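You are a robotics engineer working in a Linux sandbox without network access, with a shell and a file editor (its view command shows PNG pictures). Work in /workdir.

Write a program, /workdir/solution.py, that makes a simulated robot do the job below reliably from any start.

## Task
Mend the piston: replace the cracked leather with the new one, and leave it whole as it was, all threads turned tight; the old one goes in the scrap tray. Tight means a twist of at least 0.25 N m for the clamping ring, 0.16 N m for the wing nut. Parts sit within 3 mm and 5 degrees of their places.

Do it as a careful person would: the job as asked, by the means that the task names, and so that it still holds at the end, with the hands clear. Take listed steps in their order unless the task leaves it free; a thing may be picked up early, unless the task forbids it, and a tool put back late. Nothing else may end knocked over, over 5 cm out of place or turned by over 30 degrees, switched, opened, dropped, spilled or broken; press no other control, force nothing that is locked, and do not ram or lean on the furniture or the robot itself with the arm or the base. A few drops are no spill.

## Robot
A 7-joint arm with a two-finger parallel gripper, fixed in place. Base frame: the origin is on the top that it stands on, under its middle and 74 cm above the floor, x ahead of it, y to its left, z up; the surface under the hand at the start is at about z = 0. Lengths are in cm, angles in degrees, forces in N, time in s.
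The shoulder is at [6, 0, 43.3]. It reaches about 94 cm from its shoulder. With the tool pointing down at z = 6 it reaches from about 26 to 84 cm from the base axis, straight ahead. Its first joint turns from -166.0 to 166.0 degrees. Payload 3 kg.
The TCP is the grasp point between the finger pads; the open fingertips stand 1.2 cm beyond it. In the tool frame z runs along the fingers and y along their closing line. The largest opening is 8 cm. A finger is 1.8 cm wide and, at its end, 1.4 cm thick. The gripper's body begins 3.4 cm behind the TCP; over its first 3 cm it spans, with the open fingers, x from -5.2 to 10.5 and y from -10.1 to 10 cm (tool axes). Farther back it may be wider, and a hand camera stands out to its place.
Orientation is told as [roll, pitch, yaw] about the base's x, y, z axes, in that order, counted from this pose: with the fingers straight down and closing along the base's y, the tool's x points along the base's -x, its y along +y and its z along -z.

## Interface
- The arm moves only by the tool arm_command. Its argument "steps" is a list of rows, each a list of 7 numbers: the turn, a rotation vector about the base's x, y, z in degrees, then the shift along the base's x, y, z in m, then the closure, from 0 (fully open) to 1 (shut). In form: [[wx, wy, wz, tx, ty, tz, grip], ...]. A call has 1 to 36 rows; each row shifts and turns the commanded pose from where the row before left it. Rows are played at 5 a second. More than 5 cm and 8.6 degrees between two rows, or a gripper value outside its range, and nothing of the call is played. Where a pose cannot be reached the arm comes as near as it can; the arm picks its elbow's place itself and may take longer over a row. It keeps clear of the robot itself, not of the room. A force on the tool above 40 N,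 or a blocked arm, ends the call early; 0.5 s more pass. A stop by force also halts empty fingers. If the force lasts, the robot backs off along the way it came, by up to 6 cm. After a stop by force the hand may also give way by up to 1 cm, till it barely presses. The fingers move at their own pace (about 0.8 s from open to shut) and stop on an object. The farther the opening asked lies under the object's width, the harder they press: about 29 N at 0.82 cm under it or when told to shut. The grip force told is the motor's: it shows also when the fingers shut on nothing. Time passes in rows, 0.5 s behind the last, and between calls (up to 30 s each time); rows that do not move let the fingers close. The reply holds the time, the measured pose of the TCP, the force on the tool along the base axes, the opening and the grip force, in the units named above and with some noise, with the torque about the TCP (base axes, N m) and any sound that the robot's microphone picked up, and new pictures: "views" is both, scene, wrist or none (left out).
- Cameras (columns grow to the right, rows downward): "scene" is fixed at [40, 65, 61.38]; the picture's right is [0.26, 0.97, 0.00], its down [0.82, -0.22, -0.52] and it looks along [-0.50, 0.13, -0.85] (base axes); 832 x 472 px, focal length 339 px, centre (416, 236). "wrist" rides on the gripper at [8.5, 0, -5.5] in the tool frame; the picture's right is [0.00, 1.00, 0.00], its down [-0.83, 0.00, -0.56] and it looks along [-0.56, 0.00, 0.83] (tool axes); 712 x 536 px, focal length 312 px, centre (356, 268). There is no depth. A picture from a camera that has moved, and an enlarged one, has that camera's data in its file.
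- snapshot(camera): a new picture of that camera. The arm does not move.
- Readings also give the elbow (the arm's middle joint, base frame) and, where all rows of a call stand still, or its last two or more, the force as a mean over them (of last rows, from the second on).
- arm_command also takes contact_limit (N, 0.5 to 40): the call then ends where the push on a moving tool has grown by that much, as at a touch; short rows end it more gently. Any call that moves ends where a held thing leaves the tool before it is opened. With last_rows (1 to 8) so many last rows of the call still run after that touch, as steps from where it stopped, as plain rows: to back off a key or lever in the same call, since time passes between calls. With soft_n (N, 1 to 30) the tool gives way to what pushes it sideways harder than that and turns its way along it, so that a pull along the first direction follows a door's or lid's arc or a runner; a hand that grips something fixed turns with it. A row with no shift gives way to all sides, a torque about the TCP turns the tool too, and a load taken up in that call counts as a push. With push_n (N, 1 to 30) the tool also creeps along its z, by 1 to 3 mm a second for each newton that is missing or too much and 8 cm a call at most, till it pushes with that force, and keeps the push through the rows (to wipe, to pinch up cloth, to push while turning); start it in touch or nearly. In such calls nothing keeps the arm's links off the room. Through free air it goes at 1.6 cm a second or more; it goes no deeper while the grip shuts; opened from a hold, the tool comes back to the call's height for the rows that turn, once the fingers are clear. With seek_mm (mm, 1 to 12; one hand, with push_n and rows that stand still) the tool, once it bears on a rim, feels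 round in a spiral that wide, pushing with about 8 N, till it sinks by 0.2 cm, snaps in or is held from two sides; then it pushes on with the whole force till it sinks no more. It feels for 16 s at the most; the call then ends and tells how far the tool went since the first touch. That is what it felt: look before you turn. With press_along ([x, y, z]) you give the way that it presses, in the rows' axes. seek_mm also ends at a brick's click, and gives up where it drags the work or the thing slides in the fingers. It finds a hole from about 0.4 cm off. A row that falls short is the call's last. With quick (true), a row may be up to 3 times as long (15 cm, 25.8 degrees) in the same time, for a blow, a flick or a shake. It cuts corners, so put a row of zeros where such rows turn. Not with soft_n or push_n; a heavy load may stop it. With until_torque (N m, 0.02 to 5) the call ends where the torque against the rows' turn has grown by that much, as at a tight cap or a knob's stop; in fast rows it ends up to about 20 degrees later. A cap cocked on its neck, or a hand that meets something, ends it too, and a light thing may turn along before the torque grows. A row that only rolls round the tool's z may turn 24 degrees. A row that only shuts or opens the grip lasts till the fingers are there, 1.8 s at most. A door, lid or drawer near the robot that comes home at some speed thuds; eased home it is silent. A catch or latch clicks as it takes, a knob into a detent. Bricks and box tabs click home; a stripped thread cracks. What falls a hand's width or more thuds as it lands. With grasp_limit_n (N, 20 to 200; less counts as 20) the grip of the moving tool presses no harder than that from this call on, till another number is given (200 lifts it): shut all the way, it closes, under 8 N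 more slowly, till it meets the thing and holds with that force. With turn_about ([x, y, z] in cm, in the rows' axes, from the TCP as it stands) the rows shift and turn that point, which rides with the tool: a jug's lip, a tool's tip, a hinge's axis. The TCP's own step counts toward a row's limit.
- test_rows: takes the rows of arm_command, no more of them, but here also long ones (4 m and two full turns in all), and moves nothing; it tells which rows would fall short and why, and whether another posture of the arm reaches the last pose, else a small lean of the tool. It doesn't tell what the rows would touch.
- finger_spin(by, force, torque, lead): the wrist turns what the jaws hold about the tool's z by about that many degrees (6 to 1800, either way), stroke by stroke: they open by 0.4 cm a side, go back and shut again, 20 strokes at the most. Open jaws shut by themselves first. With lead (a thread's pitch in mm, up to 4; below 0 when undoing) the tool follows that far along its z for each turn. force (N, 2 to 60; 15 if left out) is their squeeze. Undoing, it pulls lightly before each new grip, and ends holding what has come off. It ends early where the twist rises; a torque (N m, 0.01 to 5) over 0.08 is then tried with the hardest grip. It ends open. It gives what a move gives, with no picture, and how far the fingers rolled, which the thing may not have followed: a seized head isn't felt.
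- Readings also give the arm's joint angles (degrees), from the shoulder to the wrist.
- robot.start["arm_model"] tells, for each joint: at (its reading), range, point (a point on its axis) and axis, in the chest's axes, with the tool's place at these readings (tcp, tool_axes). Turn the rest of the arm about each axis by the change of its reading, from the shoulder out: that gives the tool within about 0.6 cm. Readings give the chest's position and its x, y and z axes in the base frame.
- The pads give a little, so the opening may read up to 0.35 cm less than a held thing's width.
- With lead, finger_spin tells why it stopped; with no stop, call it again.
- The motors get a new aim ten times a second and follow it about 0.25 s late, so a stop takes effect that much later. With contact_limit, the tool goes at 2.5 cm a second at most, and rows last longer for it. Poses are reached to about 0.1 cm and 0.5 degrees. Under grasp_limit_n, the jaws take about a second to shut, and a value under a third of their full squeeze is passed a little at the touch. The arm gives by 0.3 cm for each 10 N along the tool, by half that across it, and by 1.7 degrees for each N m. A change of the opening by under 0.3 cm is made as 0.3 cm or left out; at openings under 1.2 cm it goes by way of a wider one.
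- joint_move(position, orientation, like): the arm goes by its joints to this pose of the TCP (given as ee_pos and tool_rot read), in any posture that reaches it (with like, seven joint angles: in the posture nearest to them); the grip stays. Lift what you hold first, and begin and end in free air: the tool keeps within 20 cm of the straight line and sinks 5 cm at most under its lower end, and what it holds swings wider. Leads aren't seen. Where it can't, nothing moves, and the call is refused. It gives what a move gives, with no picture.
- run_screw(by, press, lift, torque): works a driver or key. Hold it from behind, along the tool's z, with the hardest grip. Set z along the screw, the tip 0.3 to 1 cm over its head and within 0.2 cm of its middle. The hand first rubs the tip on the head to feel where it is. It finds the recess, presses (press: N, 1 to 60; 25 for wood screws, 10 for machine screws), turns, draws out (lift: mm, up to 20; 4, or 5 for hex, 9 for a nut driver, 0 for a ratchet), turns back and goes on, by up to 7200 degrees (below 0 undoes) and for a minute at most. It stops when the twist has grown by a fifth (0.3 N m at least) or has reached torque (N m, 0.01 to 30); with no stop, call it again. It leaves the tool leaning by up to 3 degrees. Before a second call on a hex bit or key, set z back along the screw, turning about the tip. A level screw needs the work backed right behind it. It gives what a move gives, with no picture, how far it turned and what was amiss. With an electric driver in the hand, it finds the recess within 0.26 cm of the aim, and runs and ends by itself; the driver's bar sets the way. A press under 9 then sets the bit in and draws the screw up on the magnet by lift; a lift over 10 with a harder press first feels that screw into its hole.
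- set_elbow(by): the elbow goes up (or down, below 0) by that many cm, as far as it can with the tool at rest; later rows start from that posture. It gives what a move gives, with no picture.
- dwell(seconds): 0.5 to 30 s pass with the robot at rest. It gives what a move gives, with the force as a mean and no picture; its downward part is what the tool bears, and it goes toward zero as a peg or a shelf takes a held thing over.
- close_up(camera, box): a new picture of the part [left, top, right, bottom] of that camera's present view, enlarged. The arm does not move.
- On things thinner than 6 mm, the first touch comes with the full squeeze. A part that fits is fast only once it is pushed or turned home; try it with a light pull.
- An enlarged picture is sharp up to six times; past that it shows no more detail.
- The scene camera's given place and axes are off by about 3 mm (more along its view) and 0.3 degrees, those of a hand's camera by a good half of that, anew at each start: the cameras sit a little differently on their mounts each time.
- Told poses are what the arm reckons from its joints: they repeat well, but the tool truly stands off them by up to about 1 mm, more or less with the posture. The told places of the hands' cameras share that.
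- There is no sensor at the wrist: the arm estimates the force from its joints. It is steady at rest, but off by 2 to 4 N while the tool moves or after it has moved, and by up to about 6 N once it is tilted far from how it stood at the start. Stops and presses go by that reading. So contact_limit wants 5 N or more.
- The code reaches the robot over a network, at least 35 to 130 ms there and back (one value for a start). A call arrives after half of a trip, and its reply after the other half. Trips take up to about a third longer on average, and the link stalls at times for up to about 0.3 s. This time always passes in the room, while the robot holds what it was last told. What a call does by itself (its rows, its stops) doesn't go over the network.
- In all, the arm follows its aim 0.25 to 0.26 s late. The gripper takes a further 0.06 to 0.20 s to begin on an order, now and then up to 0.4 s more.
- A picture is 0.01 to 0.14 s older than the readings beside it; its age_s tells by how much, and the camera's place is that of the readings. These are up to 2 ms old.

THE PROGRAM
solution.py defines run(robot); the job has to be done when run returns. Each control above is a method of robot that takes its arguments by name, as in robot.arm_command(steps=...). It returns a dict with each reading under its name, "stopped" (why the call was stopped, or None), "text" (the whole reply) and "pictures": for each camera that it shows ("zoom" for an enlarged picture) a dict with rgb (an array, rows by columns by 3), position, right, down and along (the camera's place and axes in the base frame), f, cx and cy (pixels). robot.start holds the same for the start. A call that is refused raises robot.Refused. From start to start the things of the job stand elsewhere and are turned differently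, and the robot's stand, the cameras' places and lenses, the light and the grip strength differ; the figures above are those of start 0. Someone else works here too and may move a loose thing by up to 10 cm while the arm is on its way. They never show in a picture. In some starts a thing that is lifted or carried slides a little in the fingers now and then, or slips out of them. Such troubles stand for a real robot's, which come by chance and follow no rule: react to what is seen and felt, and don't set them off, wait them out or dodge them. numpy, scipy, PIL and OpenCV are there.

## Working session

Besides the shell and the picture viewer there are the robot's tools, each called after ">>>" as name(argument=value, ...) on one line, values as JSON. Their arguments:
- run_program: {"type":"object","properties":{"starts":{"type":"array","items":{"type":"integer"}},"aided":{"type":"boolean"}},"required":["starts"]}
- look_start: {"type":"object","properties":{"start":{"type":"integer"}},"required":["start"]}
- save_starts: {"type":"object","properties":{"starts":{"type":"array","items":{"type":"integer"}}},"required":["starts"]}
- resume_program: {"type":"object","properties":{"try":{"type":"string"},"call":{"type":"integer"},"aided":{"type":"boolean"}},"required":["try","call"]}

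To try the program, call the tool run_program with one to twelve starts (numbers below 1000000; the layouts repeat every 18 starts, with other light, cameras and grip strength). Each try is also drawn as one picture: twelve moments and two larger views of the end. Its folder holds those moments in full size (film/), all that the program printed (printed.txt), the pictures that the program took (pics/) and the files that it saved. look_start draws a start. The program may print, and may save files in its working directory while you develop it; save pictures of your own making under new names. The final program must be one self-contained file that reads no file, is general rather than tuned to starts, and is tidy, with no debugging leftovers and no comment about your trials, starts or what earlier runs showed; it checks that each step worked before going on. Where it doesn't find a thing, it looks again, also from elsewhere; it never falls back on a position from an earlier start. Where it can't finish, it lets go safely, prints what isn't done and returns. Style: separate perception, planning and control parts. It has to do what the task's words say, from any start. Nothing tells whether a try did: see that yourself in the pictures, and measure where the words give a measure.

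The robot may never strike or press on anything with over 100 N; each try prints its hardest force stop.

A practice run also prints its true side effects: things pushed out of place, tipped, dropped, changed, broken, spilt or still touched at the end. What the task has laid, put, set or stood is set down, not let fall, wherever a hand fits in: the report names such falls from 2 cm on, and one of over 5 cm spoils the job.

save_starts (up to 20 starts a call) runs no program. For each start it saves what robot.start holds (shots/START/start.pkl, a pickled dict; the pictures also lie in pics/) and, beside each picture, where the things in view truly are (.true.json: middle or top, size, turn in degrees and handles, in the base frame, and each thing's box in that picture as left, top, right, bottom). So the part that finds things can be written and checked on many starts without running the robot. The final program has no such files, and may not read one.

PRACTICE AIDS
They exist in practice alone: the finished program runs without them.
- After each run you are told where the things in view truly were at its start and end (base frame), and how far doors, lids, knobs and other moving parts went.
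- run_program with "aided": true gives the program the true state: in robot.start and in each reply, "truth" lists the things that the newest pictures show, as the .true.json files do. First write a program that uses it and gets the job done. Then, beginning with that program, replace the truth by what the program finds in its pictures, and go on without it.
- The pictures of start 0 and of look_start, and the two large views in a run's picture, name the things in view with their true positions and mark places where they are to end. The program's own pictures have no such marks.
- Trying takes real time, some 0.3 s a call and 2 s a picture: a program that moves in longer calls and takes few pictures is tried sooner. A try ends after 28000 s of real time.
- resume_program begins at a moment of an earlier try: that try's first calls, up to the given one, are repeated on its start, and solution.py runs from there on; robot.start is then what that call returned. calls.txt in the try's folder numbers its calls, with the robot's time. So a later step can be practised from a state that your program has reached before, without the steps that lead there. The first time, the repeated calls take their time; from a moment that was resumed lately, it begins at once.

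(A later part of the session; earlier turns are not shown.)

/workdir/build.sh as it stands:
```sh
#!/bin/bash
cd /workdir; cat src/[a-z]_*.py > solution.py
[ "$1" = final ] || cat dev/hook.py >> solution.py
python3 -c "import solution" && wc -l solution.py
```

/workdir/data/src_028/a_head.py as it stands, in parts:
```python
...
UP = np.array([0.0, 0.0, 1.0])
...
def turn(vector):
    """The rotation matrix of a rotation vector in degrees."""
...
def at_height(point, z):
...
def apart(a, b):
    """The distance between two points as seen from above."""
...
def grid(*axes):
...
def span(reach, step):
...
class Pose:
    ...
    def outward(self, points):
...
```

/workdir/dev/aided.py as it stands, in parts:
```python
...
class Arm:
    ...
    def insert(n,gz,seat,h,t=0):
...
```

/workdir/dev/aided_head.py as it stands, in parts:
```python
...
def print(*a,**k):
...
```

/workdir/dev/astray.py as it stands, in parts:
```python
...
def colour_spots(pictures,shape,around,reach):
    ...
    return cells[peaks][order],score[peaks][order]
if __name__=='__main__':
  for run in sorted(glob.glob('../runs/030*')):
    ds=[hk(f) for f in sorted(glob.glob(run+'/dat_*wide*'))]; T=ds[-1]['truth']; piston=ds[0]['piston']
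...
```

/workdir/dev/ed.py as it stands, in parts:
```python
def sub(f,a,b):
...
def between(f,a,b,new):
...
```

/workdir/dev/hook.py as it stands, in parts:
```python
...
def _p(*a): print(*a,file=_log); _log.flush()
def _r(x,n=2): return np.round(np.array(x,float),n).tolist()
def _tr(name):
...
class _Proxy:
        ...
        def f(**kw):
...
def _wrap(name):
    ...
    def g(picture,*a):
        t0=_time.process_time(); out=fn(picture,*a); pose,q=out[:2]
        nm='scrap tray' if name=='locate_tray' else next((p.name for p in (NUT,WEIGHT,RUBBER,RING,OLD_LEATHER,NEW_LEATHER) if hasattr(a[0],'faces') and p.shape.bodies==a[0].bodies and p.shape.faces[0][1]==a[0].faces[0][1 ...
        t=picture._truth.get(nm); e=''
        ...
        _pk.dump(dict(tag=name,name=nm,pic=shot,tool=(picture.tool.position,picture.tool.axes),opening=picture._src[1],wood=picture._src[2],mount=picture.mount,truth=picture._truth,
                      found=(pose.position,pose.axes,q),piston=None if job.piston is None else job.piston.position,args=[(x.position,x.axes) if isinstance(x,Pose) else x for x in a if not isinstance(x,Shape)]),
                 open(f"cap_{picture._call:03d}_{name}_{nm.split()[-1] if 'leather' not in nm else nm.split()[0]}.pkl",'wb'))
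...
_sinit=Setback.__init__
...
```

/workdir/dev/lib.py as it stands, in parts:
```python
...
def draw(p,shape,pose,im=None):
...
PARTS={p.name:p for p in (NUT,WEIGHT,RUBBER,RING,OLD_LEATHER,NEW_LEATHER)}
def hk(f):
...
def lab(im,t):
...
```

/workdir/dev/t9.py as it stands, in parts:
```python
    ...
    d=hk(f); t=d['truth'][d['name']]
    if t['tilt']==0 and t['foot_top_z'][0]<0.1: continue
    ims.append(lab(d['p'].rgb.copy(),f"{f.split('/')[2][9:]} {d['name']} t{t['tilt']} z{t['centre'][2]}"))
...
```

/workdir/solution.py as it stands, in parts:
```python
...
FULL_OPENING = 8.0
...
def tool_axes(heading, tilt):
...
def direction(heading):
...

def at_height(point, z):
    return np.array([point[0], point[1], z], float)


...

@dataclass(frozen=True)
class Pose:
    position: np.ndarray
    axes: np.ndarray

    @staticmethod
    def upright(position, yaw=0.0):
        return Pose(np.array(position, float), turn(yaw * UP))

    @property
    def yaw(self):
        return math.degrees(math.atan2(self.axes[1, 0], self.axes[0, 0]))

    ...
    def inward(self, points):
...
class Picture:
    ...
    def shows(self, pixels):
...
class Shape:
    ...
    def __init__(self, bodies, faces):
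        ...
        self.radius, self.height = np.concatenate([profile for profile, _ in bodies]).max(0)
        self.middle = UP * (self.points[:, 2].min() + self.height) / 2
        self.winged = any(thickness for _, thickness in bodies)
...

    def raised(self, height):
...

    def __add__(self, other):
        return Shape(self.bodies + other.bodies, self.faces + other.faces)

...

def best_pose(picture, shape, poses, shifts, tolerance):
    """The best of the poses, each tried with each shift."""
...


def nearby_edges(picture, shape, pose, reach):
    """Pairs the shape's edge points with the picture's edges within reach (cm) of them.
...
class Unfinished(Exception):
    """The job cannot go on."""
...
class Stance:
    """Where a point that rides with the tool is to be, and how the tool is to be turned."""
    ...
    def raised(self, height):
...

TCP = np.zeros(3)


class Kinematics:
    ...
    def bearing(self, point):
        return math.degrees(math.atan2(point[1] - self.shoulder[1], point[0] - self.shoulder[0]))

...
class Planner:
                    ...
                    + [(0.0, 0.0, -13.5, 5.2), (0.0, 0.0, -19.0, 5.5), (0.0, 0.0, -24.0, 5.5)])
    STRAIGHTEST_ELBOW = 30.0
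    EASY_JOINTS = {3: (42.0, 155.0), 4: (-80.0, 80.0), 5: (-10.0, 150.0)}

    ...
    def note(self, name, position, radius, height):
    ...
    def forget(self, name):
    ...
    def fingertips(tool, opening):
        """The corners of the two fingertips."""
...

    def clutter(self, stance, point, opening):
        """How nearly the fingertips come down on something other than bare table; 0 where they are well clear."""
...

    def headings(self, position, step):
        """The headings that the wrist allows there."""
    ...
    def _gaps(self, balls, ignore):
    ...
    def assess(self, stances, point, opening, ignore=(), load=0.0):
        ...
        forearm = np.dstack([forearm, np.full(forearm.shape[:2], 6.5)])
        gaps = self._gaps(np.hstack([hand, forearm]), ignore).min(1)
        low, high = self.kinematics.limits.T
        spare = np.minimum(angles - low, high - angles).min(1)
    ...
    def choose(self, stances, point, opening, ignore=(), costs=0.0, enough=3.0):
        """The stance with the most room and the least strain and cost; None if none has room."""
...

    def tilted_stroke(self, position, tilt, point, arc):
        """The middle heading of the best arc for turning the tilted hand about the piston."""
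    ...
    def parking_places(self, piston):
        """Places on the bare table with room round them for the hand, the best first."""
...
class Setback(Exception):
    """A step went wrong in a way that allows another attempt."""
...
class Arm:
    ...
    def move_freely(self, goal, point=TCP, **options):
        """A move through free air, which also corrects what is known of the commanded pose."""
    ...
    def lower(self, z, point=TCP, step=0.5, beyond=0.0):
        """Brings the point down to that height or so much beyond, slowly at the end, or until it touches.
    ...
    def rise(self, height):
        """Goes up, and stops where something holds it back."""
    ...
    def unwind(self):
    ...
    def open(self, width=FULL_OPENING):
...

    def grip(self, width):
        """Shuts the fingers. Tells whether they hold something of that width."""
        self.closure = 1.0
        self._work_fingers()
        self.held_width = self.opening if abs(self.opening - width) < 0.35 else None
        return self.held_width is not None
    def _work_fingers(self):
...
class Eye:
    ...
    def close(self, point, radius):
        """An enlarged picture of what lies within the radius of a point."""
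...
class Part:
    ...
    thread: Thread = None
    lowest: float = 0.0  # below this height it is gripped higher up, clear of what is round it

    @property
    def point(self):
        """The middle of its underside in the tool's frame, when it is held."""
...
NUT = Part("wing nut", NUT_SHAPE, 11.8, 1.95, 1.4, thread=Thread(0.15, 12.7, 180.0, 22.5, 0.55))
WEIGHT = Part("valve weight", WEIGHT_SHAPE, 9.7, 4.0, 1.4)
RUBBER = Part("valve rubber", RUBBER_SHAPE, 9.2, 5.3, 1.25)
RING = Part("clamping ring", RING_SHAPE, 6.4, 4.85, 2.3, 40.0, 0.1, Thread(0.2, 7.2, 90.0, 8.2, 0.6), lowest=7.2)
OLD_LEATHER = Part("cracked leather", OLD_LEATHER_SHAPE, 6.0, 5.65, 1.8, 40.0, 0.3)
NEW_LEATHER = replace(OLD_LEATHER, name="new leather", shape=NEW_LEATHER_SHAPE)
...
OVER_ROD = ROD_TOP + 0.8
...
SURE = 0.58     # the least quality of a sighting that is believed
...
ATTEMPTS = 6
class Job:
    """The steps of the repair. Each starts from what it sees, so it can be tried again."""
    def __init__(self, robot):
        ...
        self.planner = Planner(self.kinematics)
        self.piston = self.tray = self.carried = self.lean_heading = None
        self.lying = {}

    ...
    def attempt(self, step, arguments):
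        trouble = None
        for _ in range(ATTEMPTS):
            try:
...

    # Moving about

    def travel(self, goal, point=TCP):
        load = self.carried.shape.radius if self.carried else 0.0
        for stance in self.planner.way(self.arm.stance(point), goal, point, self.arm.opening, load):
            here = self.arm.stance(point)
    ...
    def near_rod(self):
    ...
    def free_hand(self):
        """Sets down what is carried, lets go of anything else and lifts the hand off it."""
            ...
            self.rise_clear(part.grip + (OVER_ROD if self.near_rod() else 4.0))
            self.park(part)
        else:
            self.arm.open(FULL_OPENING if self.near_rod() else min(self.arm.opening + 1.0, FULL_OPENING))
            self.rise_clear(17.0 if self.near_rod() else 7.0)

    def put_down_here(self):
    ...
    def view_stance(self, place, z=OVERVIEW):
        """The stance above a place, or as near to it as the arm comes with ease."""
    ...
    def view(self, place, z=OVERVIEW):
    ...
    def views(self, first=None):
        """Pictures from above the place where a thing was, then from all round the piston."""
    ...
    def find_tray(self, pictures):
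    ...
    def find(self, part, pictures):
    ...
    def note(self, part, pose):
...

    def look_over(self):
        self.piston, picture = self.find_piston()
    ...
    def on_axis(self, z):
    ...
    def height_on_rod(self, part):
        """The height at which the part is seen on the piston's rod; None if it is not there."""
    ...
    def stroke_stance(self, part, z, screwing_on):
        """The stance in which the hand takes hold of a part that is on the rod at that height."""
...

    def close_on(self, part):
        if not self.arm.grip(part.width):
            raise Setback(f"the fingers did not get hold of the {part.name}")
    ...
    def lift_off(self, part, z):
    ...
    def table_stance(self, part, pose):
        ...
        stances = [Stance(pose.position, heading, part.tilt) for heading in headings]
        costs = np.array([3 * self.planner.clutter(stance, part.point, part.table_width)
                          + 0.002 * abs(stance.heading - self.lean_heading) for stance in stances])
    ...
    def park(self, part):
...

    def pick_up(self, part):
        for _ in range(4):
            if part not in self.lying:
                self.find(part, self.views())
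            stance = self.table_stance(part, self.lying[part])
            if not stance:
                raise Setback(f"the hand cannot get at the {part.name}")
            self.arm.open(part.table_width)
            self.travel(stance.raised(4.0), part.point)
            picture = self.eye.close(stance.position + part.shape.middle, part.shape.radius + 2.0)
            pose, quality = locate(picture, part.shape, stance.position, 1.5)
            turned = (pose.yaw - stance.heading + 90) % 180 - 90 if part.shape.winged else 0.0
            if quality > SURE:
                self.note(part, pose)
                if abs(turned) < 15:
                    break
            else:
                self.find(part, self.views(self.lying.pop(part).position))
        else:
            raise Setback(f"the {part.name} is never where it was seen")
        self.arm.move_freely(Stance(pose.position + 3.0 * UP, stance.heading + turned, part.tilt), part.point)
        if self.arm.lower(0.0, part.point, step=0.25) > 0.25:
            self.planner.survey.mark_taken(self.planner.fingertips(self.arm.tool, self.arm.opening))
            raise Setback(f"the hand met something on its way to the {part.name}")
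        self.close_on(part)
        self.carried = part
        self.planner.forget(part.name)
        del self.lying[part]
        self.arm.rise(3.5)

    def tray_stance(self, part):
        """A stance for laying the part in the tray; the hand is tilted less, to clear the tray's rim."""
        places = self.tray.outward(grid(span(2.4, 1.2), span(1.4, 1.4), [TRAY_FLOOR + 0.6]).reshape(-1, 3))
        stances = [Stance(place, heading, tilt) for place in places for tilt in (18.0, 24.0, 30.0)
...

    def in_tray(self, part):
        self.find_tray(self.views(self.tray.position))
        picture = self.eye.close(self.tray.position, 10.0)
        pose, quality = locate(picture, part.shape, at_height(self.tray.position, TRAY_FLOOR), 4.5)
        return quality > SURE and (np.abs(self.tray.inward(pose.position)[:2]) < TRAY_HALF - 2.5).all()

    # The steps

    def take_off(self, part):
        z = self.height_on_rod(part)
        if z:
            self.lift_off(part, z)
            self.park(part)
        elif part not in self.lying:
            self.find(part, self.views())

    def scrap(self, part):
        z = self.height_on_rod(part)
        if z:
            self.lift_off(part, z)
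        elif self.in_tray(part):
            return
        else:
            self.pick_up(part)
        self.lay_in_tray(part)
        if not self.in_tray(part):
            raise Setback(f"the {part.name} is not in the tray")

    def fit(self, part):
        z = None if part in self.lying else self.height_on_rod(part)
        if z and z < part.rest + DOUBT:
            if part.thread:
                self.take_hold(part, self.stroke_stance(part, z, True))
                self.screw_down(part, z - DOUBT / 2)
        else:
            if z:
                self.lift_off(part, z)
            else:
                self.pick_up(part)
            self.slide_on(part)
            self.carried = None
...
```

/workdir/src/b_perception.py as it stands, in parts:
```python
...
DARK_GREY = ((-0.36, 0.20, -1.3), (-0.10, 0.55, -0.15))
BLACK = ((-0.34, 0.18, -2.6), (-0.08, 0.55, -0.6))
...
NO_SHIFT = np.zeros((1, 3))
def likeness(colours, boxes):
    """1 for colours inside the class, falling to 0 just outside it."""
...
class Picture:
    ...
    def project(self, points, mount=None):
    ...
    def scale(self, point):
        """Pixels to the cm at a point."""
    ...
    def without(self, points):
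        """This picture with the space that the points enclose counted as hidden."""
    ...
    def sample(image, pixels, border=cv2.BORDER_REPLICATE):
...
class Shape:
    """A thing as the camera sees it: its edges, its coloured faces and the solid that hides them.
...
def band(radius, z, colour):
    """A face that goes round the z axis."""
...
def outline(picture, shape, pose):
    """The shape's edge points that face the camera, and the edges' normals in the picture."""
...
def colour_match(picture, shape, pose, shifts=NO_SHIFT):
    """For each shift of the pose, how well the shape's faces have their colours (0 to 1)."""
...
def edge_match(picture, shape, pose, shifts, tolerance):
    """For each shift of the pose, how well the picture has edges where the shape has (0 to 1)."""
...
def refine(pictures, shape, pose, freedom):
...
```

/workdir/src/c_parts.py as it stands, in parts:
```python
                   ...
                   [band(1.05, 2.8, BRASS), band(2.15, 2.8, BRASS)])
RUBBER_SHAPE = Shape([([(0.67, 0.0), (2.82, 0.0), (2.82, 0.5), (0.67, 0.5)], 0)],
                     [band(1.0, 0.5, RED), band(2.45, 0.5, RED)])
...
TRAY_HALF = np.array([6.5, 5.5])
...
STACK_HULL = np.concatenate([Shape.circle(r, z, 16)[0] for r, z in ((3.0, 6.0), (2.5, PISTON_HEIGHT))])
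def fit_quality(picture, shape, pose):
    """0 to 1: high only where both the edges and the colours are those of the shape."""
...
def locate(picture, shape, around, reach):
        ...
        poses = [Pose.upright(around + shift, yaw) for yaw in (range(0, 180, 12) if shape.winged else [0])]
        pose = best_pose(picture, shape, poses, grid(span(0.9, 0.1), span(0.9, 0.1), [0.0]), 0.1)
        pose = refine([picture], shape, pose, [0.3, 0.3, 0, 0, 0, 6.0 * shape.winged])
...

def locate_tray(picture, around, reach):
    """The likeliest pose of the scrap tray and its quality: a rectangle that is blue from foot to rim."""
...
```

View /workdir/pics/show.png

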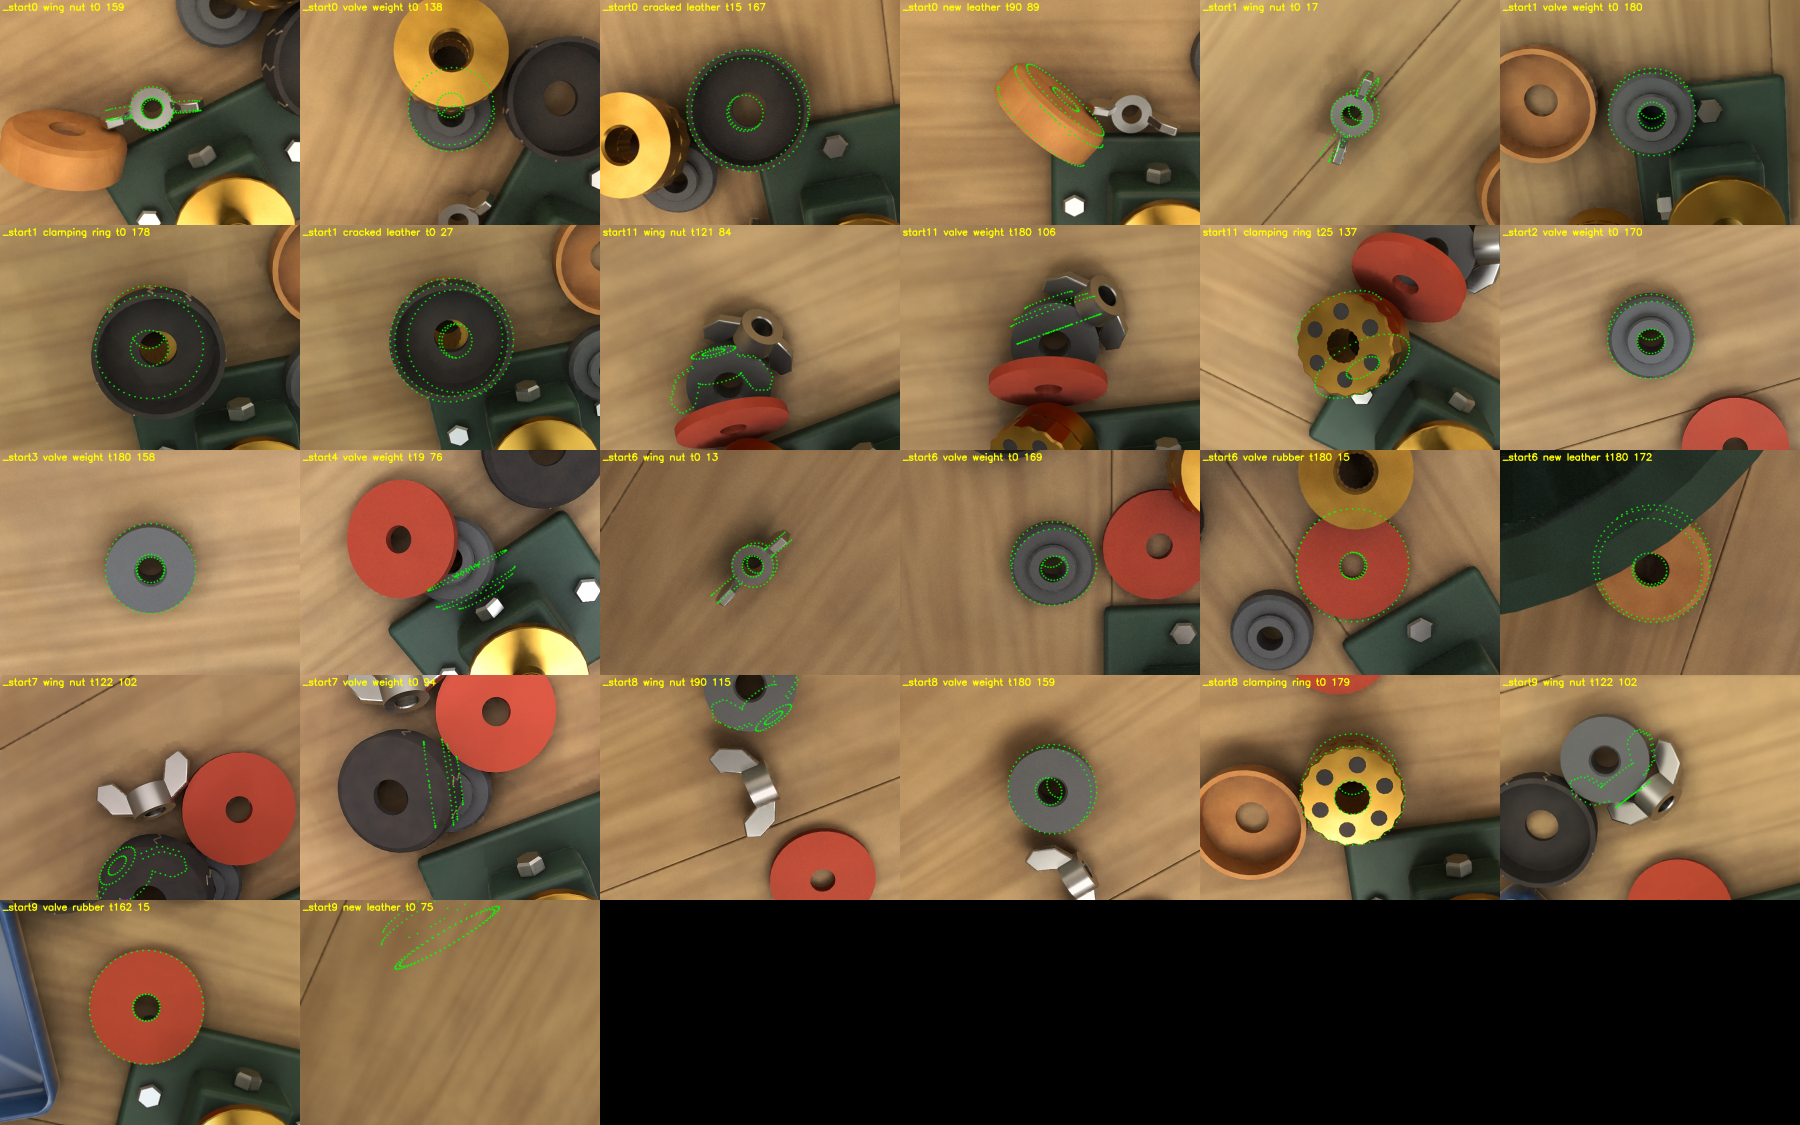

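```bash
cd /workdir/dev && cat > astray2.py <<'E'
from astray import *
BASE=float(sys.argv[3]) if len(sys.argv)>3 else 0.2
def all_round(shape,*marks):
    colour=shape.faces[0][1]; faces=shape.faces+list(marks)
    for profile,thickness in shape.bodies:
        if thickness:
            inner=(np.array(profile)+np.mean(profile,0))/2
            faces+=[(np.array([(s*r,f*thickness,z) for r,z in inner for s in (-1,1)]),colour) for f in (-.5,.5)]
        else:
            widest=[z for r,z in profile if r>max(profile)[0]-0.1]
            faces+=[band((profile[0][0]+profile[1][0])/2,0.0,colour),band(max(profile)[0],np.mean(widest),colour)]
    return Shape(shape.bodies,faces)
def attitudes(shape,lean):
    count=30 if shape.winged else max(round(24*math.sin(math.radians(lean))),1)
    return [turn(heading*UP)@turn([lean,0.0,0.0]) for heading in np.arange(count)*360/count]
def evidence(pictures,shape,pose,shifts,tol):
    return np.mean([(edge_match(p,shape,pose,shifts,tol)-BASE)*len(outline(p,shape,pose)[0])/len(shape.points)*2+0.6*colour_match(p,shape,pose,shifts) for p in pictures],0)
def best(pictures,shape,poses,shifts,tol):
    shifts=shifts.reshape(-1,3)
    scores=np.array([evidence(pictures,shape,pose,shifts,tol) for pose in poses])
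    i,j=np.unravel_index(scores.argmax(),scores.shape)
    return Pose(poses[i].position+shifts[j],poses[i].axes)
def locate_astray(pictures,shape,around,verbose=False):
    colour=shape.faces[0][1]
    cells=(at_height(around,2.0)+grid(span(1.6,0.2),span(1.6,0.2),span(1.6,0.2))).reshape(-1,3)
    alike=sum(p.sample(cv2.GaussianBlur(likeness(p.colour,colour).astype(np.float32)*p.open_view,(0,0),0.55*shape.radius*p.scale(around)),p.project(cells)) for p in pictures)
    middle=cells[alike.argmax()]; found=[]
    for lean in range(0,181,15):
        pose=best(pictures,shape,[Pose(middle-axes@shape.middle,axes) for axes in attitudes(shape,lean)],grid(*[span(0.9,0.3)]*3),0.2)
        pose=best(pictures,shape,[pose],grid(*[span(0.3,0.1)]*3),0.08)
        for _ in range(2): pose=refine(pictures,shape,pose,[0.3]*3+[6.0]*3)
        found.append((evidence(pictures,shape,pose,NO_SHIFT,0.04)[0],pose))
    for lean,z in ((0,0.0),(180,shape.height)):
        pose=best(pictures,shape,[Pose(at_height(middle,z),axes) for axes in attitudes(shape,lean)],grid(span(1.5,0.12),span(1.5,0.12),[0.0]),0.1)
        pose=refine(pictures,shape,pose,[0.3,0.3,0.1,0,0,6.0*shape.winged])
        found.append((evidence(pictures,shape,pose,NO_SHIFT,0.04)[0]+0.06,pose))
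    pose=max(found,key=lambda r:r[0])[1]
    return pose,np.mean([fit_quality(p,shape,pose) for p in pictures]),middle,found
def cases():
    for run in sorted(glob.glob('../runs/030*')):
        for name,part in PARTS.items():
            ds=[hk(f) for f in sorted(glob.glob(run+'/dat_*'+name.replace(' ','-')+'*'))]
            if len(ds)<2: continue
            T=ds[-1]['truth']; t=T[name]
            if t['centre'][2]>4: continue
            if any(o!=name and apart(T[o]['centre'],t['centre'])<4.2 and t['centre'][2]<T[o]['centre'][2]<5 for o in PARTS): continue
            for d in ds:
                for o in PARTS:
                    if o!=name and T[o]['tilt'] in (0,180) and T[o]['foot_top_z'][0]<0.1: d['p']=d['p'].without(at_height(T[o]['centre'],0)+PARTS[o].shape.points)
            yield run[-7:],part,ds,t
if __name__=='__main__':
    ims=[]; k,n=int(sys.argv[1]),int(sys.argv[2])
    for i,(run,part,ds,t) in enumerate(cases()):
        if i%n!=k: continue
        sh=all_round(part.shape,*([band(1.6,2.8,DARK_GREY+BLACK)] if part is RING else [])); pics=[d['p'] for d in ds]; t0=time.time()
        pose,q,mid,found=locate_astray(pics,sh,np.array(t['centre'])+[0.6,-0.5,0])
        e=pose.outward(UP*t['size'][2]/2)-t['centre']; dl=pose.lean-t['tilt']
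        if part is RUBBER: dl=min(abs(dl),abs(180-pose.lean-t['tilt']))
        bad=np.linalg.norm(e)>0.5 or abs(dl)>8
        other=max([s for s,p in found if p.axes[:,2]@pose.axes[:,2]<0.5],default=0)
        print(run,part.name[-14:].ljust(14),f"t{t['tilt']:3d} lean {pose.lean:3.0f} q {q:.2f} err {np.linalg.norm(e):.2f} mid {np.linalg.norm(mid-t['centre']):.1f} margin {max(f[0] for f in found)-other:.2f} {time.time()-t0:.0f}s",'BAD' if bad else '',flush=True)
        if bad: cv2.imwrite(f'/tmp/bad_{i:02d}.png',lab(draw(pics[0],sh,pose),f"{run} {part.name} t{t['tilt']} {pose.lean:.0f}"))
E
rm -f /tmp/bad_*; export OMP_NUM_THREADS=1 OPENBLAS_NUM_THREADS=1; (python3 astray2.py 0 2 > /tmp/o0 & python3 astray2.py 1 2 > /tmp/o1; wait); sort -k2,3 /tmp/o0 /tmp/o1
```

```text
_start0 clamping ring  t157 lean 164 q 0.77 err 0.46 mid 1.1 margin 0.15 4s 
_start2 clamping ring  t164 lean 164 q 0.83 err 0.12 mid 1.4 margin 0.28 5s 
_start3 clamping ring  t 88 lean  89 q 0.64 err 0.67 mid 0.3 margin 0.09 5s BAD
_start4 clamping ring  t180 lean 180 q 0.81 err 0.14 mid 0.3 margin 0.30 5s 
_start5 clamping ring  t180 lean 180 q 0.79 err 0.09 mid 1.0 margin 0.26 4s 
_start6 clamping ring  t173 lean 165 q 0.76 err 0.15 mid 0.9 margin 0.10 5s 
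_start7 clamping ring  t180 lean 180 q 0.81 err 0.05 mid 0.8 margin 0.33 4s 
_start8 clamping ring  t  0 lean   0 q 0.78 err 0.07 mid 0.4 margin 0.21 5s 
start11 clamping ring  t 25 lean  25 q 0.76 err 0.14 mid 0.7 margin 0.27 5s 
_start0 new leather    t 90 lean  90 q 0.70 err 0.17 mid 0.2 margin 0.28 5s 
_start1 new leather    t  0 lean   0 q 0.80 err 0.09 mid 0.5 margin 0.31 5s 
_start2 new leather    t 33 lean  32 q 0.78 err 0.22 mid 0.5 margin 0.33 5s 
_start3 new leather    t  0 lean   0 q 0.82 err 0.11 mid 0.3 margin 0.34 5s 
_start5 new leather    t 21 lean  21 q 0.80 err 0.05 mid 1.2 margin 0.35 5s 
_start6 new leather    t180 lean 180 q 0.60 err 0.13 mid 0.8 margin 0.13 5s 
_start7 new leather    t  0 lean   0 q 0.78 err 0.05 mid 0.5 margin 0.35 5s 
_start9 new leather    t  0 lean 180 q 0.05 err 2.91 mid 2.5 margin 0.03 3s BAD
_start0 racked leather t 15 lean  15 q 0.76 err 0.15 mid 0.7 margin 0.23 5s 
_start1 racked leather t  0 lean  29 q 0.53 err 0.11 mid 1.5 margin 0.04 5s BAD
_start2 racked leather t  9 lean   9 q 0.77 err 0.14 mid 0.6 margin 0.28 5s 
_start3 racked leather t  0 lean   0 q 0.74 err 0.19 mid 0.4 margin 0.29 5s 
_start4 racked leather t180 lean 180 q 0.62 err 0.18 mid 0.4 margin 0.08 5s 
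_start5 racked leather t  0 lean   0 q 0.74 err 0.19 mid 0.7 margin 0.30 5s 
_start6 racked leather t  0 lean   0 q 0.78 err 0.12 mid 0.3 margin 0.35 5s 
_start7 racked leather t164 lean 165 q 0.74 err 0.06 mid 1.3 margin 0.12 5s 
_start8 racked leather t180 lean 180 q 0.59 err 0.14 mid 0.3 margin 0.08 5s 
start11 racked leather t180 lean 180 q 0.63 err 0.18 mid 0.5 margin 0.15 5s 
_start0 valve rubber   t180 lean   0 q 0.84 err 0.25 mid 0.1 margin 0.03 4s 
_start1 valve rubber   t 90 lean  90 q 0.80 err 0.06 mid 0.5 margin 0.53 4s 
_start3 valve rubber   t 90 lean  90 q 0.82 err 0.16 mid 0.4 margin 0.80 4s 
_start4 valve rubber   t154 lean  27 q 0.89 err 0.17 mid 0.5 margin 0.00 4s 
_start5 valve rubber   t 35 lean 145 q 0.85 err 0.09 mid 0.1 margin 0.00 4s 
_start6 valve rubber   t180 lean   0 q 0.69 err 0.08 mid 0.4 margin 0.06 4s 
_start7 valve rubber   t168 lean  13 q 0.86 err 0.05 mid 0.4 margin 0.02 4s 
_start8 valve rubber   t180 lean   0 q 0.83 err 0.07 mid 0.1 margin 0.05 4s 
_start9 valve rubber   t162 lean  16 q 0.89 err 0.55 mid 0.8 margin 0.00 4s BAD
start11 valve rubber   t132 lean  48 q 0.73 err 0.16 mid 1.1 margin 0.02 4s 
_start1 valve weight   t  0 lean   1 q 0.71 err 0.08 mid 1.1 margin 0.28 4s 
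_start2 valve weight   t  0 lean   0 q 0.64 err 0.36 mid 0.5 margin 0.14 4s 
_start3 valve weight   t180 lean 180 q 0.64 err 0.29 mid 0.6 margin 0.07 5s 
_start4 valve weight   t 19 lean  75 q 0.60 err 1.13 mid 1.6 margin 0.07 5s BAD
_start6 valve weight   t  0 lean   0 q 0.64 err 0.10 mid 0.4 margin 0.13 4s 
_start8 valve weight   t180 lean 159 q 0.75 err 0.13 mid 0.4 margin 0.07 4s BAD
_start0 wing nut       t  0 lean   0 q 0.51 err 0.18 mid 0.5 margin 0.12 7s 
_start1 wing nut       t  0 lean  15 q 0.52 err 0.11 mid 0.2 margin 0.01 8s BAD
_start2 wing nut       t 90 lean  46 q 0.52 err 0.26 mid 0.9 margin 0.10 8s BAD
_start3 wing nut       t122 lean 122 q 0.55 err 0.10 mid 0.9 margin 0.20 8s 
_start4 wing nut       t122 lean 122 q 0.56 err 0.18 mid 0.5 margin 0.29 9s 
_start5 wing nut       t  0 lean   0 q 0.48 err 0.13 mid 0.2 margin 0.04 8s 
_start6 wing nut       t  0 lean  14 q 0.60 err 0.07 mid 0.2 margin 0.08 8s BAD
_start7 wing nut       t122 lean 180 q 0.43 err 0.54 mid 3.4 margin 0.01 8s BAD
_start8 wing nut       t 90 lean  85 q 0.66 err 0.13 mid 0.7 margin 0.34 8s 
_start9 wing nut       t122 lean 116 q 0.58 err 3.16 mid 3.5 margin 0.04 8s BAD
start10 wing nut       t 90 lean  90 q 0.60 err 0.14 mid 0.5 margin 0.29 8s 
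```

```bash
cd /workdir && cat > /tmp/p.py <<'E'
import sys; sys.path.insert(0,'/workdir/dev')
from ed import *
sub('a','''def at_height(point''','''def azimuth(vector):
    return math.degrees(math.atan2(vector[1], vector[0]))


def wrapped(angle, period=360):
    return (angle + period / 2) % period - period / 2


def at_height(point''')
sub('a','''        return math.degrees(math.atan2(self.axes[1, 0], self.axes[0, 0]))''','''        return azimuth(self.axes[:, 0])''')
sub('d','''        return math.degrees(math.atan2(point[1] - self.shoulder[1], point[0] - self.shoulder[0]))''','''        return azimuth(point - self.shoulder)''')
sub('f','''(pose.yaw - stance.heading + 90) % 180 - 90 if''','''wrapped(pose.yaw - stance.heading, 180) if''')
# perception
sub('b','''        self.middle = UP *''','''        self.colour = faces[0][1] if faces else None
        self.middle = UP *''')
sub('b','''    def __add__(self, other):''','''    def all_round(self, marks):
        """This shape with faces on its underside and its flanks too, and with the marks that tell top from bottom."""
        faces = [*self.faces, *marks]
        for profile, thickness in self.bodies:
            if thickness:
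                inner = (np.array(profile) + np.mean(profile, 0)) / 2
                faces += [(np.array([(side * r, face * thickness, z) for r, z in inner for side in (-1, 1)]), self.colour)
                          for face in (-0.5, 0.5)]
            else:
                bore, widest = profile[0][0], max(profile)[0]
                flank = np.mean([z for r, z in profile if r > widest - 0.1])
                faces += [band((bore + widest) / 2, 0.0, self.colour), band(widest, flank, self.colour)]
        return Shape(self.bodies, faces)

    def __add__(self, other):''')
between('b','def best_pose(','def nearby_edges','''def best_pose(pictures, shape, poses, shifts, tolerance):
    """The best of the poses, each tried with each shift."""
    shifts = shifts.reshape(-1, 3)
    scores = np.array([sum(edge_match(picture, shape, pose, shifts, tolerance)
                           + 0.3 * colour_match(picture, shape, pose, shifts) for picture in pictures) for pose in poses])
    pose, shift = np.unravel_index(scores.argmax(), scores.shape)
    return Pose(poses[pose].position + shifts[shift], poses[pose].axes)


''')
s=open('/workdir/src/c_parts.py').read().replace('best_pose(picture,','best_pose([picture],'); open('/workdir/src/c_parts.py','w').write(s)
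sub('c','''        found.append(refine([picture], shape, best_pose([picture], shape, poses, slides, 0.07), [0.3] * 3 + [2.0] * 3))
''','''        pose = best_pose([picture], shape, poses, slides, 0.07)
        found.append(refine([picture], shape, pose, [0.3] * 3 + [2.0] * 3))
''')
sub('c','''RUBBER_SHAPE = Shape(''','''RING_HOLES = band(1.6, 2.8, DARK_GREY + BLACK)
RUBBER_SHAPE = Shape(''')
sub('c','''def locate_tray(''','''def colour_spots(pictures, shape, around, reach):
    """The places where the pictures agree on a spot of the shape's colour and size, the plainest first."""
    cell = 0.5
    cells = at_height(around, 1.0) + grid(span(reach, cell), span(reach, cell), [0.0])[:, :, 0]
    alike, sightings = np.zeros((2, *cells.shape[:2]))
    for picture in pictures:
        pixels = picture.project(cells)
        alike += picture.shows(pixels) * picture.sample(likeness(picture.colour, shape.colour), pixels)
        sightings += picture.shows(pixels)
    inner, outer = (ndimage.gaussian_filter(alike / sightings.clip(1.5), share * shape.radius / cell)
                    for share in (0.5, 1.3))
    contrast = inner - 1.5 * outer
    peaks = (contrast == ndimage.maximum_filter(contrast, 9)) & (contrast > 0.08)
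    return cells[peaks][np.argsort(-contrast[peaks])]


def evidence(picture, shape, pose):
    """How much of the picture a pose explains: each edge that is found adds to it, each one missing takes away."""
    share = len(outline(picture, shape, pose)[0]) / len(shape.points)
    return (2 * share * (edge_match(picture, shape, pose, NO_SHIFT, 0.04) - 0.2)
            + 0.6 * colour_match(picture, shape, pose))[0]


def locate_astray(pictures, shape, around, steepest):
    """The pose of a part that may lie any way up, from close pictures, and its quality.

    Lying flat on the table is likelier than leaning on something, so those poses get a head start.
    """
    def attitudes(lean):
        count = 30 if shape.winged else max(round(24 * math.sin(math.radians(lean))), 1)
        return [turn(360 * index / count * UP) @ turn([lean, 0.0, 0.0]) for index in range(count)]

    def alike(picture):
        image = (likeness(picture.colour, shape.colour) * picture.open_view).astype(np.float32)
        blur = 0.55 * shape.radius * picture.scale(around)
        return picture.sample(cv2.GaussianBlur(image, (0, 0), blur), picture.project(cells))

    cells = at_height(around, 2.0) + grid(span(2.4, 0.2), span(2.4, 0.2), span(1.4, 0.2)).reshape(-1, 3)
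    middle, found = cells[sum(map(alike, pictures)).argmax()], []
    for lean in range(0, steepest + 1, 15):
        poses = [Pose(middle - axes @ shape.middle, axes) for axes in attitudes(lean)]
        pose = best_pose(pictures, shape, poses, grid(*[span(0.9, 0.3)] * 3), 0.2)
        pose = best_pose(pictures, shape, [pose], grid(*[span(0.3, 0.1)] * 3), 0.08)
        for _ in range(2):
            pose = refine(pictures, shape, pose, [0.3] * 3 + [6.0] * 3)
        found.append((pose, 0.0))
        if lean % 180 == 0:
            poses = [Pose(at_height(middle, shape.height if lean else 0.0), axes) for axes in attitudes(lean)]
            pose = best_pose(pictures, shape, poses, grid(span(1.5, 0.12), span(1.5, 0.12), [0.0]), 0.1)
            found.append((refine(pictures, shape, pose, [0.3, 0.3, 0.1, 0, 0, 6.0 * shape.winged]), 0.08))
    pose, _ = max(found, key=lambda item: item[1] + np.mean([evidence(picture, shape, item[0]) for picture in pictures]))
    return pose, np.mean([fit_quality(picture, shape, pose) for picture in pictures])


def locate_tray(''')
# planning
sub('d','''TCP = np.zeros(3)
''','''@dataclass(frozen=True)
class Hold:
    """A way of gripping a part that lies askew."""
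    stance: Stance
    width: float
    release_tilt: float     # the tilt of the hand that brings the part most nearly upright
    cost: float


TCP = np.zeros(3)
''')
sub('d','''    STRAIGHTEST_ELBOW = 30.0
''','''    PALM_CORNERS = np.array([(-5.2, 0.0, -3.4), (10.5, 0.0, -3.4)])
    LOW_TILTS = (-24.0, 85.0)
    STRAIGHTEST_ELBOW = 30.0
''')
between('d','''    def clutter(self''','''    def headings(''','''    def clutter(self, tool, opening):
        """How nearly the hand comes down on something other than bare table; 0 where it is well clear."""
        balls = tool.outward(self.HAND[:, :3])
        low = balls[balls[:, 2] - self.HAND[:, 3] < 2.5]
        return (3 * (2 - self.survey.bare(self.fingertips(tool, opening))).clip(0).mean()
                + 0.2 * (3 - self.survey.bare(low)).clip(0).sum())

    def touchdown(self, tilt, held):
        """The TCP's height at which the tilted hand, or the points that it holds, meet the table."""
        tool = Pose(np.zeros(3), tool_axes(0.0, tilt))
        corners = np.vstack([tool.outward(np.vstack([held, self.PALM_CORNERS])), self.fingertips(tool, 0.0)])
        return -min(corners[:, 2].min(), (tool.outward(self.HAND[:, :3])[:, 2] - self.HAND[:, 3]).min())

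''')
sub('d','''        gaps = self._gaps(np.hstack([hand, forearm]), ignore).min(1)
''','''        gaps = np.minimum(self._gaps(np.hstack([hand, forearm]), ignore).min(1), (forearm @ (0, 0, 1, -1)).min(1))
''')
sub('d','''    def tilted_stroke(''','''    def holds(self, shape, pose):
        """The ways of gripping a part across its axis as it lies, with the fingertips above what it lies on."""
        points, axis = pose.outward(shape.points), pose.axes[:, 2]
        floor = points[:, 2].min() if points[:, 2].min() > 0.4 else 0.0
        for heading in self.headings(pose.position, 6):
            closing = direction(heading + 90)
            askew = math.sqrt(1 - ((closing @ pose.axes)[:2] ** 2).max()) * 3 if shape.winged else abs(closing @ axis)
            if askew > 0.5:
                continue
            across = points @ closing
            contact = np.mean([points[side > side.max() - 0.15].mean(0) for side in (across, -across)], 0)
            lean = math.degrees(math.atan2(axis @ direction(heading), axis[2]))
            for tilt in (self.LOW_TILTS[0], -12.0, 0.0, 20.0, 40.0):
                tip = tool_axes(heading, tilt) @ (-0.9 * np.clip(tilt / 20, -1, 1), 0.0, 1.2)
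                stance = Stance(contact - tip * np.clip(1 + (contact[2] - floor - 0.1) / tip[2], 0.25, 1), heading, tilt)
                upright = wrapped(tilt - lean - 30) + 30
                release = float(np.clip(upright, *self.LOW_TILTS))
                cost = abs(upright - release) / 12 + max(release - 45, 0) / 40 + 3 * askew + abs(tilt) / 50
                clutter = 0.0 if floor else self.clutter(stance.tool(TCP), np.ptp(across) + 1.4)
                yield Hold(stance, np.ptp(across), release, cost + clutter)

    def tilted_stroke(''')
# control
sub('e','''    def grip(self, width):
        """Shuts the fingers. Tells whether they hold something of that width."""
        self.closure = 1.0
        self._work_fingers()
        self.held_width = self.opening if abs(self.opening - width) < 0.35 else None''','''    def grip(self, width, tolerance):
        """Shuts the fingers. Tells whether they hold something of that width."""
        self.closure = 1.0
        self._work_fingers()
        self.held_width = self.opening if abs(self.opening - width) < tolerance else None''')
# job
sub('f','''    def close_on(self, part):
        if not self.arm.grip(part.width):''','''    def close_on(self, part, hold=None):
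        if not (self.arm.grip(hold.width - 0.3, 0.8) if hold else self.arm.grip(part.width, 0.35)):''')
sub('f','''    lowest: float = 0.0  # below this height it is gripped higher up, clear of what is round it
''','''    lowest: float = 0.0  # below this height it is gripped higher up, clear of what is round it
    marks: tuple = ()
    reversible: bool = False
''')
sub('f','9.2, 5.3, 1.25)','9.2, 5.3, 1.25, reversible=True)')
sub('f','8.2, 0.6), lowest=7.2)','8.2, 0.6),\n            lowest=7.2, marks=(RING_HOLES,))')
sub('f','''        self.piston = self.tray = self.carried = self.lean_heading = None
''','''        self.piston = self.tray = self.carried = self.lean_heading = self.trouble = None
''')
between('f','''        trouble = None
        for _ in range(ATTEMPTS):''','''    # Moving about''','''        self.trouble = None
        for _ in range(ATTEMPTS):
            try:
                if self.trouble:
                    self.free_hand()
                if self.piston and self.arm.wound_up:
                    self.travel(self.view_stance(self.piston.position))
                    self.arm.unwind()
                return step(*arguments)
            except Setback as setback:
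                self.trouble = setback
        raise Unfinished(str(self.trouble))

''')
sub('f','''        load = self.carried.shape.radius if self.carried else 0.0
''','''        load = self.carried.shape.radius if self.carried else (self.arm.held_width or 0.0) / 2
''')
sub('f','''            self.park(part)
        else:
            self.arm.open(FULL''','''            self.park(part)
        elif self.arm.held_width and not self.near_rod():
            self.put_down_here()
        else:
            self.arm.open(FULL''')
sub('f','''[3 * self.planner.clutter(stance, part.point, part.table_width)''','''[self.planner.clutter(stance.tool(part.point), part.table_width)''')
between('f','''    def pick_up(self''','''    def tray_stance(''','''    def pick_up(self, part):
        for _ in range(4):
            if part not in self.lying:
                self.recover(part)
            elif not self.table_stance(part, self.lying[part]):
                self.recover(part, self.lose(part))
            stance = self.table_stance(part, self.lying[part])
            self.arm.open(part.table_width)
            self.travel(stance.raised(4.0), part.point)
            picture = self.eye.close(stance.position + part.shape.middle, part.shape.radius + 2.0)
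            pose, quality = locate(picture, part.shape, stance.position, 1.5)
            turned = wrapped(pose.yaw - stance.heading, 180) if part.shape.winged else 0.0
            if quality > SURE:
                self.note(part, pose)
                if abs(turned) < 15:
                    break
            else:
                self.find(part, self.views(self.lose(part)))
        else:
            raise Setback(f"the {part.name} is never where it was seen")
        self.arm.move_freely(Stance(pose.position + 3.0 * UP, stance.heading + turned, part.tilt), part.point)
        self.reach_down(part, 0.0, part.point)
        self.close_on(part)
        self.carried = part
        self.lose(part)
        self.arm.rise(3.5)

    def reach_down(self, part, z, point):
        if self.arm.lower(z, point, step=0.25) > z + 0.3:
            self.planner.survey.mark_taken(self.planner.fingertips(self.arm.tool, self.arm.opening))
            raise Setback(f"the hand met something on its way to the {part.name}")

''')
sub('f','''    def look_over(self):''','''    def lose(self, part):
        """Forgets where a part lay, and tells that place."""
        self.planner.forget(part.name)
        return self.lying.pop(part).position

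    def look_over(self):''')
between('f','''    def in_tray(self''','''    # The steps''','''    def in_tray(self, part):
        self.find_tray(self.views(self.tray.position))
        spots = colour_spots([self.eye.close(self.tray.position, 10.0)], part.shape, self.tray.position, 9)
        return len(spots) and (np.abs(self.tray.inward(spots[0])[:2]) < TRAY_HALF - 2.3).all()

    # Parts that have gone astray

    def masked(self, picture):
        """The picture without the piston and the parts whose places are known."""
        for part, pose in self.lying.items():
            picture = picture.without(pose.outward(part.shape.points))
        return picture.without(self.piston.position + STACK_HULL)

    def look_closely(self, part, place):
        """The pose of a part that lies near the place any way up, seen from two sides, and its quality."""
        stances = [Stance(at_height(place, 16.5) + ahead * direction(heading), heading, tilt)
                   for heading in self.planner.headings(place, 10) for tilt, ahead in ((0.0, -3), (25.0, 9))]
        pictures = []
        for side in (-60, 60):
            wanted = azimuth(self.piston.position - place) + side
            costs = np.array([0.03 * abs(wrapped(stance.heading - wanted)) + 0.1 * stance.tilt for stance in stances])
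            stance = self.planner.choose(stances, TCP, FULL_OPENING, (), costs, enough=1.0)
            if not stance:
                return None, 0.0
            self.travel(stance)
            pictures.append(self.masked(self.eye.close(at_height(place, 1.5), 6.0)))
        return locate_astray(pictures, part.shape.all_round(part.marks), place, 90 if part.reversible else 180)

    def search(self, part, last_seen):
        """The pose of a part that may lie anywhere: it is looked for where it was, then wherever its colour shows."""
        def places():
            if last_seen is not None:
                yield last_seen
            spots = colour_spots(list(map(self.masked, self.views())), part.shape, self.piston.position, 45)
            yield from spots[self.planner.survey.room(spots) > 1.5][:4]

        self.arm.open()
        sightings = [(None, 0.45)]
        for place in places():
            sightings.append(self.look_closely(part, place))
            if sightings[-1][1] > SURE:
                break
        pose, _ = max(sightings, key=lambda item: item[1])
        if not pose:
            raise Setback(f"the {part.name} is not to be seen")
        return pose

    def grip_as_it_lies(self, part, pose):
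        holds = list(self.planner.holds(part.shape, pose))
        stance = holds and self.planner.choose([hold.stance for hold in holds], TCP, part.table_width, ("piston's foot",),
                                               np.array([hold.cost for hold in holds]), enough=1.0)
        if not stance:
            raise Setback(f"the hand cannot get at the {part.name}")
        hold = next(hold for hold in holds if hold.stance is stance)
        self.arm.open(hold.width + 1.4)
        self.travel(stance.raised(4.0))
        self.reach_down(part, stance.position[2], TCP)
        self.close_on(part, hold)
        return hold

    def set_right(self, part, pose):
        """Moves a part to a free place and puts it down as nearly upright as the hand can turn it. Tells the place."""
        tilt = self.grip_as_it_lies(part, pose).release_tilt
        held = self.arm.tool.inward(pose.outward(part.shape.points))
        z = self.planner.touchdown(tilt, held) + 0.1
        self.arm.rise(4.0)
        stances = [Stance(at_height(place, z), heading, tilt)
                   for place in self.planner.parking_places(self.piston.position)[:60:6]
                   for heading in self.planner.headings(place, 15)]
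        costs = np.array([self.planner.clutter(stance.tool(TCP), part.width) + 0.002 * index
                          + 0.002 * abs(stance.heading - self.arm.heading) for index, stance in enumerate(stances)])
        stance = stances and self.planner.choose(stances, TCP, part.clear_width, (), costs)
        if not stance:
            raise Setback(f"there is no room to put down the {part.name}")
        self.travel(stance.raised(3.0))
        self.arm.lower(z, step=0.25)
        place = self.arm.tool.outward(held.mean(0))
        self.arm.open()
        self.arm.rise(5.0)
        return place

    def recover(self, part, place=None):
        """Finds a part that has gone astray and sees to it that it lies upright where it can be picked up."""
        for _ in range(5):
            pose = self.search(part, place)
            flat = Pose.upright(at_height(pose.position, 0), pose.yaw)
            if pose.lean < 4 and pose.position[2] < 0.3 and self.table_stance(part, flat):
                return self.note(part, flat)
            place = self.set_right(part, pose)
        raise Setback(f"the {part.name} does not come to lie upright")

''')
sub('f','''        elif part not in self.lying:
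            self.find(part, self.views())''','''        elif part not in self.lying:
            self.recover(part)''')
sub('f','''        elif self.in_tray(part):
            return''','''        elif not isinstance(self.trouble, Slipped) and self.in_tray(part):
            return''')
# hook
sub('h','''        t0=_time.process_time(); out=fn(picture,*a); pose,q=out[:2]
''','''        t0=_time.process_time(); out=fn(picture,*a); pose,q=out[:2]; more=[]
        if isinstance(picture,list): picture,*more=picture[::-1]
''')
sub('h','''found=(pose.position,pose.axes,q),''','''found=(pose.position,pose.axes,q),lying={p.name:(x.position,x.axes) for p,x in job.lying.items()},
                      more=[dict(pic=dict(m._src[0],rgb=cv2.imencode('.png',m._src[0]['rgb'])[1]),tool=(m.tool.position,m.tool.axes),opening=m._src[1]) for m in more],''')
E
python3 /tmp/p.py && ./build.sh && awk 'length>120' solution.py | head -20 | cut -c1-140
cat > dev/stress.py <<'E'

# ---- stress experiment: one part at a time is dropped beside the piston and has to be recovered
_ORDER=[0,1,2,3,4,5]
def _run(robot):
    job=Job(robot); job.attempt(job.look_over,())
    rng=np.random.default_rng(int(abs(job.eye.mount[3])*1e6))
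    def drop(part):
        place=job.planner.parking_places(job.piston.position)[0]
        way=at_height(place-job.piston.position,0); way/=np.linalg.norm(way); way=turn(rng.uniform(-30,30)*UP)@way
        st=job.arm.stance(part.point); d=rng.uniform(2.0,7.5)
        job.arm.move_freely(replace(st,position=job.on_axis(rng.uniform(15,17))+d*way),part.point)
        job.release(); robot.dwell(seconds=3); job.arm.open(); job.view(job.piston.position)
        t=_T[part.name]; _p('DROP',part.name,round(d,1),t); _S['line']=f"{part.name[-14:]} {_r(np.array(t['centre'])-job.piston.position,1)} t{t['tilt']}"
    def rec(part):
        c0=_S['call']
        try: job.attempt(job.recover,(part,)); t=_T[part.name]; res=f"t{t['tilt']} err {apart(t['centre'],job.lying[part].position):.1f}"
        except Unfinished as e:
            res='FAILED '+str(e)
            with contextlib.suppress(Setback): job.free_hand()
        print(_S['line'],'->',res,_S['call']-c0,'calls'); _p('RESULT',_S['line'],res)
    for part in (NUT,WEIGHT,RUBBER,RING,OLD_LEATHER,NEW_LEATHER):
        _S['part']=part.name
        try:
            if part is NEW_LEATHER:
                job.pick_up(part); job.travel(job.stroke_stance(part,OVER_ROD+0.4,True),part.point)
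            else:
                z=job.height_on_rod(part)
                if not z: print('not seen',part.name); break
                job.lift_off(part,z)
            drop(part)
        except Setback:
            job.free_hand(); _S['line']=part.name+' slipped'
            if job.height_on_rod(part): break
        rec(part)
def _si(s,*a):
    _sinit(s,*a); _p('  !!SETBACK',*a,_tr(_S.get('part')))
Setback.__init__=_si
E
cat src/[a-z]_*.py dev/hook.py dev/stress.py > solution.py && python3 -c "import solution"
```

```text
1719 solution.py
                faces += [(np.array([(side * r, face * thickness, z) for r, z in inner for side in (-1, 1)]), self.colour)
                           + 0.3 * colour_match(picture, shape, pose, shifts) for picture in pictures) for pose in poses])
    pose, _ = max(found, key=lambda item: item[1] + np.mean([evidence(picture, shape, item[0]) for picture in pictures]))
                stance = Stance(contact - tip * np.clip(1 + (contact[2] - floor - 0.1) / tip[2], 0.25, 1), heading, tilt)
        lookouts = [Stance(self.tray.position + 9 * direction(heading) + 16 * UP, heading, 30.0) for heading in headings]
        stance = holds and self.planner.choose([hold.stance for hold in holds], TCP, part.table_width, ("piston's foot",),
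            busy=job and job.arm.closure==1 and np.linalg.norm(c(t)-job.arm.tool.position)<25 and t['name']==_S.get('part')
            if o and not busy and np.linalg.norm(c(o)-c(t))>0.6: _p('  !!MOVED',t['name'],c(o),'->',c(t),'tilt',t.get('tilt'))
                    if fr.f_code.co_name not in ('_play','g','move','_work_fingers','attempt','run','_run'): st.append(fr.f_code.co_name)
                _p(_S['call'],'<'.join(st[:3]),'t',rep['t'],rep['ee_pos'],rep['tool_rot'],'F',rep['contact_force'],'Mz',rep['moment'][2],'w'
        nm='scrap tray' if name=='locate_tray' else next((p.name for p in (NUT,WEIGHT,RUBBER,RING,OLD_LEATHER,NEW_LEATHER) if hasattr(a[0],'
        _p(f'  SEE {name} {nm} q {q:.2f} at {_r(pose.position)} yaw {pose.yaw:.0f} lean {pose.lean:.1f} {e} pic {picture._call} {_time.proce
        _pk.dump(dict(tag=name,name=nm,pic=shot,tool=(picture.tool.position,picture.tool.axes),opening=picture._src[1],wood=picture._src[2],
                      more=[dict(pic=dict(m._src[0],rgb=cv2.imencode('.png',m._src[0]['rgb'])[1]),tool=(m.tool.position,m.tool.axes),opening
                 open(f"cap_{picture._call:03d}_{name}_{nm.split()[-1] if 'leather' not in nm else nm.split()[0]}.pkl",'wb'))
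    if step.__name__=='look_over': _pk.dump(dict(bare=s.planner.survey._to_not_bare,corner=s.planner.survey.corner),open('survey.pkl','wb'))
    if not arguments and s.piston: _p('  piston',_r(s.piston.position),round(s.piston.yaw,1),'mount',_r(s.eye.mount),'lean',s.lean_heading)
```

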